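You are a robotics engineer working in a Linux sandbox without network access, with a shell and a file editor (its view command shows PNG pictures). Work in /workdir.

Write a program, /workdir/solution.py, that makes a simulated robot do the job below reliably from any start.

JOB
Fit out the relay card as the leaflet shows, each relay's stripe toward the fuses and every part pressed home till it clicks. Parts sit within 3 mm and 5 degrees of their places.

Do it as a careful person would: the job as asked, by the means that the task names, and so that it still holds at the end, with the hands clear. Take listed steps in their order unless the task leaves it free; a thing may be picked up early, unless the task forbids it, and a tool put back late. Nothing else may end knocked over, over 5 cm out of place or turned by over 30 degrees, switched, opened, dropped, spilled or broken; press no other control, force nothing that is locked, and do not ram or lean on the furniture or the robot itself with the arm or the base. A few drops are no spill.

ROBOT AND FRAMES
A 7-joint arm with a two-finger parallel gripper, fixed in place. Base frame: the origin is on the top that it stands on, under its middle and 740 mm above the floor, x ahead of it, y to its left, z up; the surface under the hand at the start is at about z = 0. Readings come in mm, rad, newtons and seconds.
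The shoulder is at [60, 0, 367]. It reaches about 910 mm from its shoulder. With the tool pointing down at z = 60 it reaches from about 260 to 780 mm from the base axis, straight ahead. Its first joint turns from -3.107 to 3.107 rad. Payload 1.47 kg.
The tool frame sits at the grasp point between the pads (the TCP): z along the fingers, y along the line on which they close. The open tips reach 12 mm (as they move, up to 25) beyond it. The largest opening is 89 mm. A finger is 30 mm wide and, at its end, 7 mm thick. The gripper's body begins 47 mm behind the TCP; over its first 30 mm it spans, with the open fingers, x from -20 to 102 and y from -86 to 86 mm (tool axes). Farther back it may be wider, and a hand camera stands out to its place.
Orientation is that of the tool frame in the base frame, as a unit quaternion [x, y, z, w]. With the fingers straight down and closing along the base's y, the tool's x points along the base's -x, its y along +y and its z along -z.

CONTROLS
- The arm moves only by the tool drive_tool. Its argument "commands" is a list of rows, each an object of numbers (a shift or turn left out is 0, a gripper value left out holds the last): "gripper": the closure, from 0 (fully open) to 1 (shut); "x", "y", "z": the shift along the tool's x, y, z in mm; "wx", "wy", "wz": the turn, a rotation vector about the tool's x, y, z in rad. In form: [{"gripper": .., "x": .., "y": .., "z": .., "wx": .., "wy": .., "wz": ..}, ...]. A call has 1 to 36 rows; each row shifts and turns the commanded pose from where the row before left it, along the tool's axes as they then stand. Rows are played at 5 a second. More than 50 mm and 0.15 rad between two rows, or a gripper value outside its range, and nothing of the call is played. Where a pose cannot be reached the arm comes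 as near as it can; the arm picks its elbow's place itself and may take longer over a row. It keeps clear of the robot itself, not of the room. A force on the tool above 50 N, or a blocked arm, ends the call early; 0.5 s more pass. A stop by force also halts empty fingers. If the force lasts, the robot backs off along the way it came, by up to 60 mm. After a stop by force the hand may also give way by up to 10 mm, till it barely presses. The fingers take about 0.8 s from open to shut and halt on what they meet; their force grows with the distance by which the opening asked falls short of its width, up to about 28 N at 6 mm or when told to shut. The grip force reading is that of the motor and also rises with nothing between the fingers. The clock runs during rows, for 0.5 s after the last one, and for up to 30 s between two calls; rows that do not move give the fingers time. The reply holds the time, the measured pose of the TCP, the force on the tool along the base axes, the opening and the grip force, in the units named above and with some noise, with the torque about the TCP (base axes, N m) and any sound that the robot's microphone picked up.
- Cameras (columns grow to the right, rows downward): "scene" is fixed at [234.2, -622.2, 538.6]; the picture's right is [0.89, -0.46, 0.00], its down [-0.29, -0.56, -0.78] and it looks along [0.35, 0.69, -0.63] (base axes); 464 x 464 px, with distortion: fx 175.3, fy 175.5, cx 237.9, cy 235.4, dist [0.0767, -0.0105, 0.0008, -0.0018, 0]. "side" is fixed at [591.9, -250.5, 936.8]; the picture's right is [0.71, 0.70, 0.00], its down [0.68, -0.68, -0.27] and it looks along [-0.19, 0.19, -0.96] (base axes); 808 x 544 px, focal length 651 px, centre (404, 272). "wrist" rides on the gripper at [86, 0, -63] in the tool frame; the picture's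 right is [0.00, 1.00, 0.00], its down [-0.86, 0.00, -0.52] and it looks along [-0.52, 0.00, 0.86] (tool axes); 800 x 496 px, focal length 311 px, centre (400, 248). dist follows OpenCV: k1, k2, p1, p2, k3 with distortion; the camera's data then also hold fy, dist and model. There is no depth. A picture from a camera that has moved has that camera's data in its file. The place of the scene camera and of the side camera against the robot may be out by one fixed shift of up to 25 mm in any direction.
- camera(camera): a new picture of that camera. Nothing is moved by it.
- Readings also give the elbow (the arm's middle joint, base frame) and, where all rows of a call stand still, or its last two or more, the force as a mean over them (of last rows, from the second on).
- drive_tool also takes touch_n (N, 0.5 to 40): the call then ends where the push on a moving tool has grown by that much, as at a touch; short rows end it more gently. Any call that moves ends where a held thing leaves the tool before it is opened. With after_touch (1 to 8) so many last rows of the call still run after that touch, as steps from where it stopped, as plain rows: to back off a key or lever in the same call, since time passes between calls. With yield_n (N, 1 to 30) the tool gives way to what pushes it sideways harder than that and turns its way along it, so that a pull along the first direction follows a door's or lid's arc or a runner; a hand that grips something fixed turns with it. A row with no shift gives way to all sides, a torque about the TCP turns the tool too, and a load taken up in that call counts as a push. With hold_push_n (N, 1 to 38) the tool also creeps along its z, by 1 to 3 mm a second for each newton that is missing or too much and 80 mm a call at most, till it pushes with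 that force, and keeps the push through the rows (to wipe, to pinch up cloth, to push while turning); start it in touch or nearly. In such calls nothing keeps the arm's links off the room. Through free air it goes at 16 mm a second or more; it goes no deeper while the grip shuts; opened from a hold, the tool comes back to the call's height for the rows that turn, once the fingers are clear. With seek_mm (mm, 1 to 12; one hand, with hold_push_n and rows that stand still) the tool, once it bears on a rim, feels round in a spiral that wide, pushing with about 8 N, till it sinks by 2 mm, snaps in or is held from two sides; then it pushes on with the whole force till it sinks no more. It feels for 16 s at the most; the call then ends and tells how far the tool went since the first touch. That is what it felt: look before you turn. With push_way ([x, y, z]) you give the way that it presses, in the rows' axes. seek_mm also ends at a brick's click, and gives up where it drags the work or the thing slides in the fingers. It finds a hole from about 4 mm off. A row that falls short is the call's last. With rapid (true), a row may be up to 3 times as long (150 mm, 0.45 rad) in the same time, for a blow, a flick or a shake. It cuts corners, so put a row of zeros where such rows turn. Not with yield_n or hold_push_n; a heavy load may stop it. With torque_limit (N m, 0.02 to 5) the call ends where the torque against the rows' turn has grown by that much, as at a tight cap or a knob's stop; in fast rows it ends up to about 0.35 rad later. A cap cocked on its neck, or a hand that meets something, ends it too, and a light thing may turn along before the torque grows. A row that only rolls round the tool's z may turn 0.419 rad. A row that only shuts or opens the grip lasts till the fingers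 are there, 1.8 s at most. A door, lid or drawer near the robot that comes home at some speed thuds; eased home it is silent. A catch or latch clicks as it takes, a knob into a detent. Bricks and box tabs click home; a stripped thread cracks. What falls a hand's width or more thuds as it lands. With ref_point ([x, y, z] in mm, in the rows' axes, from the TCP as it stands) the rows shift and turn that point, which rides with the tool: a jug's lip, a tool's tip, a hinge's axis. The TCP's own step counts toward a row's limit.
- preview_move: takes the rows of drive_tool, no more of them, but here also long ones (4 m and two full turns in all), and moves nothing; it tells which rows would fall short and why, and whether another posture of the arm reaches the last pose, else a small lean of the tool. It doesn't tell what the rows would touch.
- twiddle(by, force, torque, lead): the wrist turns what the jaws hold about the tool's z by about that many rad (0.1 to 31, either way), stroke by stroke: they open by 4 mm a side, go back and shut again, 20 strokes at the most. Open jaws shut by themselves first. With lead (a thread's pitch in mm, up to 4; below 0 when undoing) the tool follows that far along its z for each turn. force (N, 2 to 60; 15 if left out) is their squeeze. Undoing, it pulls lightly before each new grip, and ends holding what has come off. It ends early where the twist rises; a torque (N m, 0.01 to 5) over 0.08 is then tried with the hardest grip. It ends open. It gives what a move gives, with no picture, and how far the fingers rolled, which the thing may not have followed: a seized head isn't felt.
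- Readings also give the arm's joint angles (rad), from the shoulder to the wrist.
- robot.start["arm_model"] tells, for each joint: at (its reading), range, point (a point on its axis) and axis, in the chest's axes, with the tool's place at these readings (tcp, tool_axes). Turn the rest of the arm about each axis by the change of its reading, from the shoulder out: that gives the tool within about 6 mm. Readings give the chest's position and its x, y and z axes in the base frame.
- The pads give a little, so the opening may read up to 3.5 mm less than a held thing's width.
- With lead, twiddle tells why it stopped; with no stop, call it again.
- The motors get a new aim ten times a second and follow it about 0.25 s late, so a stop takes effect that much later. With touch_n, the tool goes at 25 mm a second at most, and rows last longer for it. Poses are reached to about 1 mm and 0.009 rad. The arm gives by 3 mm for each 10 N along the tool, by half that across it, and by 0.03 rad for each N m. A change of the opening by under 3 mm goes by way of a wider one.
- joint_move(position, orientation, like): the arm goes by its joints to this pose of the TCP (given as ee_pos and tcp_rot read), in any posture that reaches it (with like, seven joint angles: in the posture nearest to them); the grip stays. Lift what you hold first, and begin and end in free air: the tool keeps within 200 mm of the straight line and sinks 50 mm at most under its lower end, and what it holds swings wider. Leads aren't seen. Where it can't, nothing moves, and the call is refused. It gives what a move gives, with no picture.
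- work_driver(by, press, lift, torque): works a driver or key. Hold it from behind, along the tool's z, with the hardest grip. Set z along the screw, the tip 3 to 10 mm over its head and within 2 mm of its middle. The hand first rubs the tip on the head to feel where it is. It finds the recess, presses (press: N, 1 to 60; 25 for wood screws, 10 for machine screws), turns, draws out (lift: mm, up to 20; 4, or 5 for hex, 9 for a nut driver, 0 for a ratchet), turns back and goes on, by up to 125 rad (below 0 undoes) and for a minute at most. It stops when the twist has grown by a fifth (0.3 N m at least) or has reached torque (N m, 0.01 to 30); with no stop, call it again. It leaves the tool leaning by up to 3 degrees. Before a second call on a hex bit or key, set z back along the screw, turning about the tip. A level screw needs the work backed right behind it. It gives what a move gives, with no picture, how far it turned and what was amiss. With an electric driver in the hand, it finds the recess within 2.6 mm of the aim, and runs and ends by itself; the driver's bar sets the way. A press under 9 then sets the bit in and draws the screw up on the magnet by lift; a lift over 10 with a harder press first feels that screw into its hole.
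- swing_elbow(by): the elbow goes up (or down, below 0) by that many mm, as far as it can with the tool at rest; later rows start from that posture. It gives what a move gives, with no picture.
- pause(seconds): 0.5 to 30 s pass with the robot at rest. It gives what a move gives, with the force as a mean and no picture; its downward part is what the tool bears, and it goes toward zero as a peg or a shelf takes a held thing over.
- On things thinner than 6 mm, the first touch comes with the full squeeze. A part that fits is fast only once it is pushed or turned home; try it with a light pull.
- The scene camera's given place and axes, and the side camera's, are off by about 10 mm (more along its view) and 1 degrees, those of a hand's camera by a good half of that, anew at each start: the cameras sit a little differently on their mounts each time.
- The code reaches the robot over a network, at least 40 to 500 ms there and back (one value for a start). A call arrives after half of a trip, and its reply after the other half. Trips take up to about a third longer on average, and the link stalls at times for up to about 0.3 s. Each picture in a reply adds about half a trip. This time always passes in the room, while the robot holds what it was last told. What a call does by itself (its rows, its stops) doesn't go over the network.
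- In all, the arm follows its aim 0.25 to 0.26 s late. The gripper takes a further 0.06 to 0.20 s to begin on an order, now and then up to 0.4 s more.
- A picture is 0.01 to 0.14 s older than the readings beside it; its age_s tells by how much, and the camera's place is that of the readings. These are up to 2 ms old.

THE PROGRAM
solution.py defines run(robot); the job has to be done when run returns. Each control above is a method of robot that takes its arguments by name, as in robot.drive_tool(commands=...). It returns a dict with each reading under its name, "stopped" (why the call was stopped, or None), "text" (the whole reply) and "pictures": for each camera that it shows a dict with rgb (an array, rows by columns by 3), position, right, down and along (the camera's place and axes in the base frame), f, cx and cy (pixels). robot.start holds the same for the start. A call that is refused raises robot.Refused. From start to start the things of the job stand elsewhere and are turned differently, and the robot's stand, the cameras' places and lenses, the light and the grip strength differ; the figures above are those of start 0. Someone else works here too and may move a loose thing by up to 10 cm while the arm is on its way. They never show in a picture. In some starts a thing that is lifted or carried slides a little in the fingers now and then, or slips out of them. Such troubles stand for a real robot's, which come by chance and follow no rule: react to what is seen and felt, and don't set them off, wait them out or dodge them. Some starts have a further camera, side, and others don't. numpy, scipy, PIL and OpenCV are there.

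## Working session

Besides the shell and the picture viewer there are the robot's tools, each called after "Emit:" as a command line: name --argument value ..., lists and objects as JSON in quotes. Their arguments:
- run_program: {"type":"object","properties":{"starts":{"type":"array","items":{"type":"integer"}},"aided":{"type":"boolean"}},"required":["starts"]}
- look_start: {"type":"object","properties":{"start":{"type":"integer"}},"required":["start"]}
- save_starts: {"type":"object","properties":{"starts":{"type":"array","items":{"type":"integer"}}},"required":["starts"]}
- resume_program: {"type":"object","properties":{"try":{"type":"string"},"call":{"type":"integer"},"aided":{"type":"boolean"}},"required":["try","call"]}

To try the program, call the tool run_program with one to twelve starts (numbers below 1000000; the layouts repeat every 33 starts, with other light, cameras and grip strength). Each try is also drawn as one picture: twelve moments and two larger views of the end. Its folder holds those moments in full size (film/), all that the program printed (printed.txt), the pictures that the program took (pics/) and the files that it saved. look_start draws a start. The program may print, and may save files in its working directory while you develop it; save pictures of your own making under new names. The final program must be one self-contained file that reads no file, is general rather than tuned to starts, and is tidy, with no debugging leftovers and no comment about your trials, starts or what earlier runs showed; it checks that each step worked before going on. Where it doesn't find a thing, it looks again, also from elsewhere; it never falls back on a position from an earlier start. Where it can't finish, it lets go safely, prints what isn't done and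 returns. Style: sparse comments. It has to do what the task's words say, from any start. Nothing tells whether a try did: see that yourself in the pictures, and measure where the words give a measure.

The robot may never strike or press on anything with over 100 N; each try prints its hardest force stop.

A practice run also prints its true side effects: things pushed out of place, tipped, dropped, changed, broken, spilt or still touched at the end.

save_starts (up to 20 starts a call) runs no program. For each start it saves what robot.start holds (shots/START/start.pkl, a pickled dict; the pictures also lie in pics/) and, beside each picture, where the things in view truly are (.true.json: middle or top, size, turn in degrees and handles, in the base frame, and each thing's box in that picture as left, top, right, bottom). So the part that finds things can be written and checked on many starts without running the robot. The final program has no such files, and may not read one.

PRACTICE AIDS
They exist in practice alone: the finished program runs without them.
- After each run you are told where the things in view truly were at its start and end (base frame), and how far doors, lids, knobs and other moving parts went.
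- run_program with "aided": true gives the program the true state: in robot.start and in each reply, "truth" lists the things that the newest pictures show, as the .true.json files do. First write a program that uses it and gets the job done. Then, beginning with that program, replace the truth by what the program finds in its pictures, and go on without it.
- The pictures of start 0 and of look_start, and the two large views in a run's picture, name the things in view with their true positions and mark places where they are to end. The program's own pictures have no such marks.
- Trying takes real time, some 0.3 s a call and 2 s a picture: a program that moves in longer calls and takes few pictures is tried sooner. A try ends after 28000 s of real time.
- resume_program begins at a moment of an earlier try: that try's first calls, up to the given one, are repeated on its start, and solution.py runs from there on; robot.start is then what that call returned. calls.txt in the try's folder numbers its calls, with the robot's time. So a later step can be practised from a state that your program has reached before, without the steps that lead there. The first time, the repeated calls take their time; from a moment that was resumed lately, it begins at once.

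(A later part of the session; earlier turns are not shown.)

View /workdir/runs/026_start233/film.png

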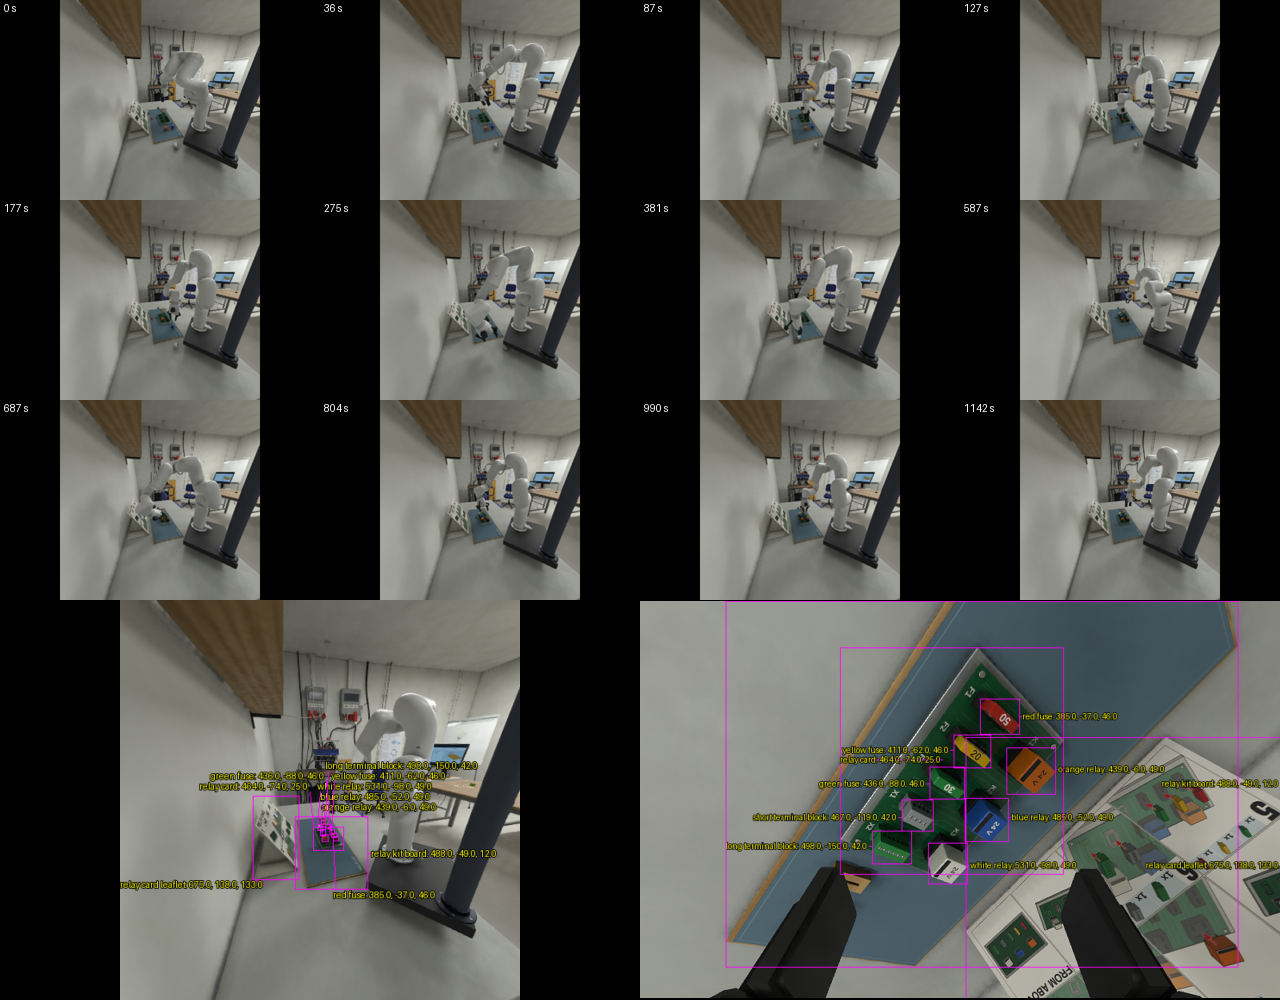

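```bash
cd /workdir; wc -l runs/007_start0/solution.py runs/007_start0/calls.txt; tail -25 runs/007_start0/solution.py | cut -c1-160; head -c 400 runs/007_start0/printed.txt
```

```text
 134 runs/007_start0/solution.py
  99 runs/007_start0/calls.txt
 233 total
    for g in (0,.5,.67,.83,1):
        a.go(down([400,-300,32],0),grip=g)
        a.call('drive_tool',commands=[dict(z=2.)]*12,touch_n=3)
        r=a.call('pause',seconds=.5);print('G',g,r['ee_pos'],r['finger_gap'],r['contact_force'],r['wrist_torque'])
    for t in (-20,20,40,55,65):
        a.go(up(a,60));a.go(down([400,-300,60],0,np.radians(t)),grip=.67);a.go(down([400,-300,35],0,np.radians(t)))
        d=a.T[:3,:3].T@[0,0,-1.5]
        a.call('drive_tool',commands=[dict(x=d[0],y=d[1],z=d[2])]*16,touch_n=3)
        r=a.call('pause',seconds=.5);print('T',t,r['ee_pos'],r['finger_gap'],r['contact_force'],r['wrist_torque'],a.T[2,:3])
    a.go(up(a,150))
    print('RELAY')
    az=np.radians(-174.8+90)
    jmove(a,kin,down([483.7,73.2,120],az));a.go(down([483.7,73.2,75],az),grip=.45);a.snap('pre')
    a.go(down([483.7,73.2,48],az));a.go(down([483.7,73.2,48],az))
    r=a.call('drive_tool',commands=[dict(gripper=1.)]);print(r['text']);a.snap('held0')
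    a.go(up(a,130));a.snap('held')
    TC=T_(Rot.from_euler('z',-45,degrees=True).as_matrix(),[428.04,-38.73,0])
    p=(TC@[-65,30.6,0,1])[:3];az=np.radians(45)
    jmove(a,kin,down(p+[0,0,130],az));a.go(down(p+[0,0,86],az));a.go(down(p+[0,0,86],az));a.snap('hover')
    for i in range(14):
        r=a.call('drive_tool',commands=[dict(z=1.)]*2+[dict(z=0.)]*2)
        if 'click' in r['text'] or r['stopped']: print(r['text']);break
    print(r.keys());a.snap('in')
    a.call('drive_tool',commands=[dict(gripper=.45)]);a.go(up(a,130));a.snap('done')
    a.save()
joint_move 3.3s [] 4.6 [400.3, -300.2, 149.8] [-0.2, 0.2, -0.2] 88.7 None
   jerr [0.3 0.2 0.2] [-0.11 -0.23  0.  ] [-0.73  0.25  0.01  2.3  -0.    0.59 -0.72] [-0.02  0.    0.03 -0.   -0.02  0.    0.01]
ZERO
drive_tool 0.7s [] 5.4 [400.4, -300.2, 150.1] [0.3, -0.2, 0.0] 88.7 None
drive_tool 1.3s [] 6.2 [400.4, -300.2, 150.1] [0.5, 0.4, 0.6] 88.7 None
drive_tool 0.7s [] 7.0 [400.4, -300.2, 150.1] 
```

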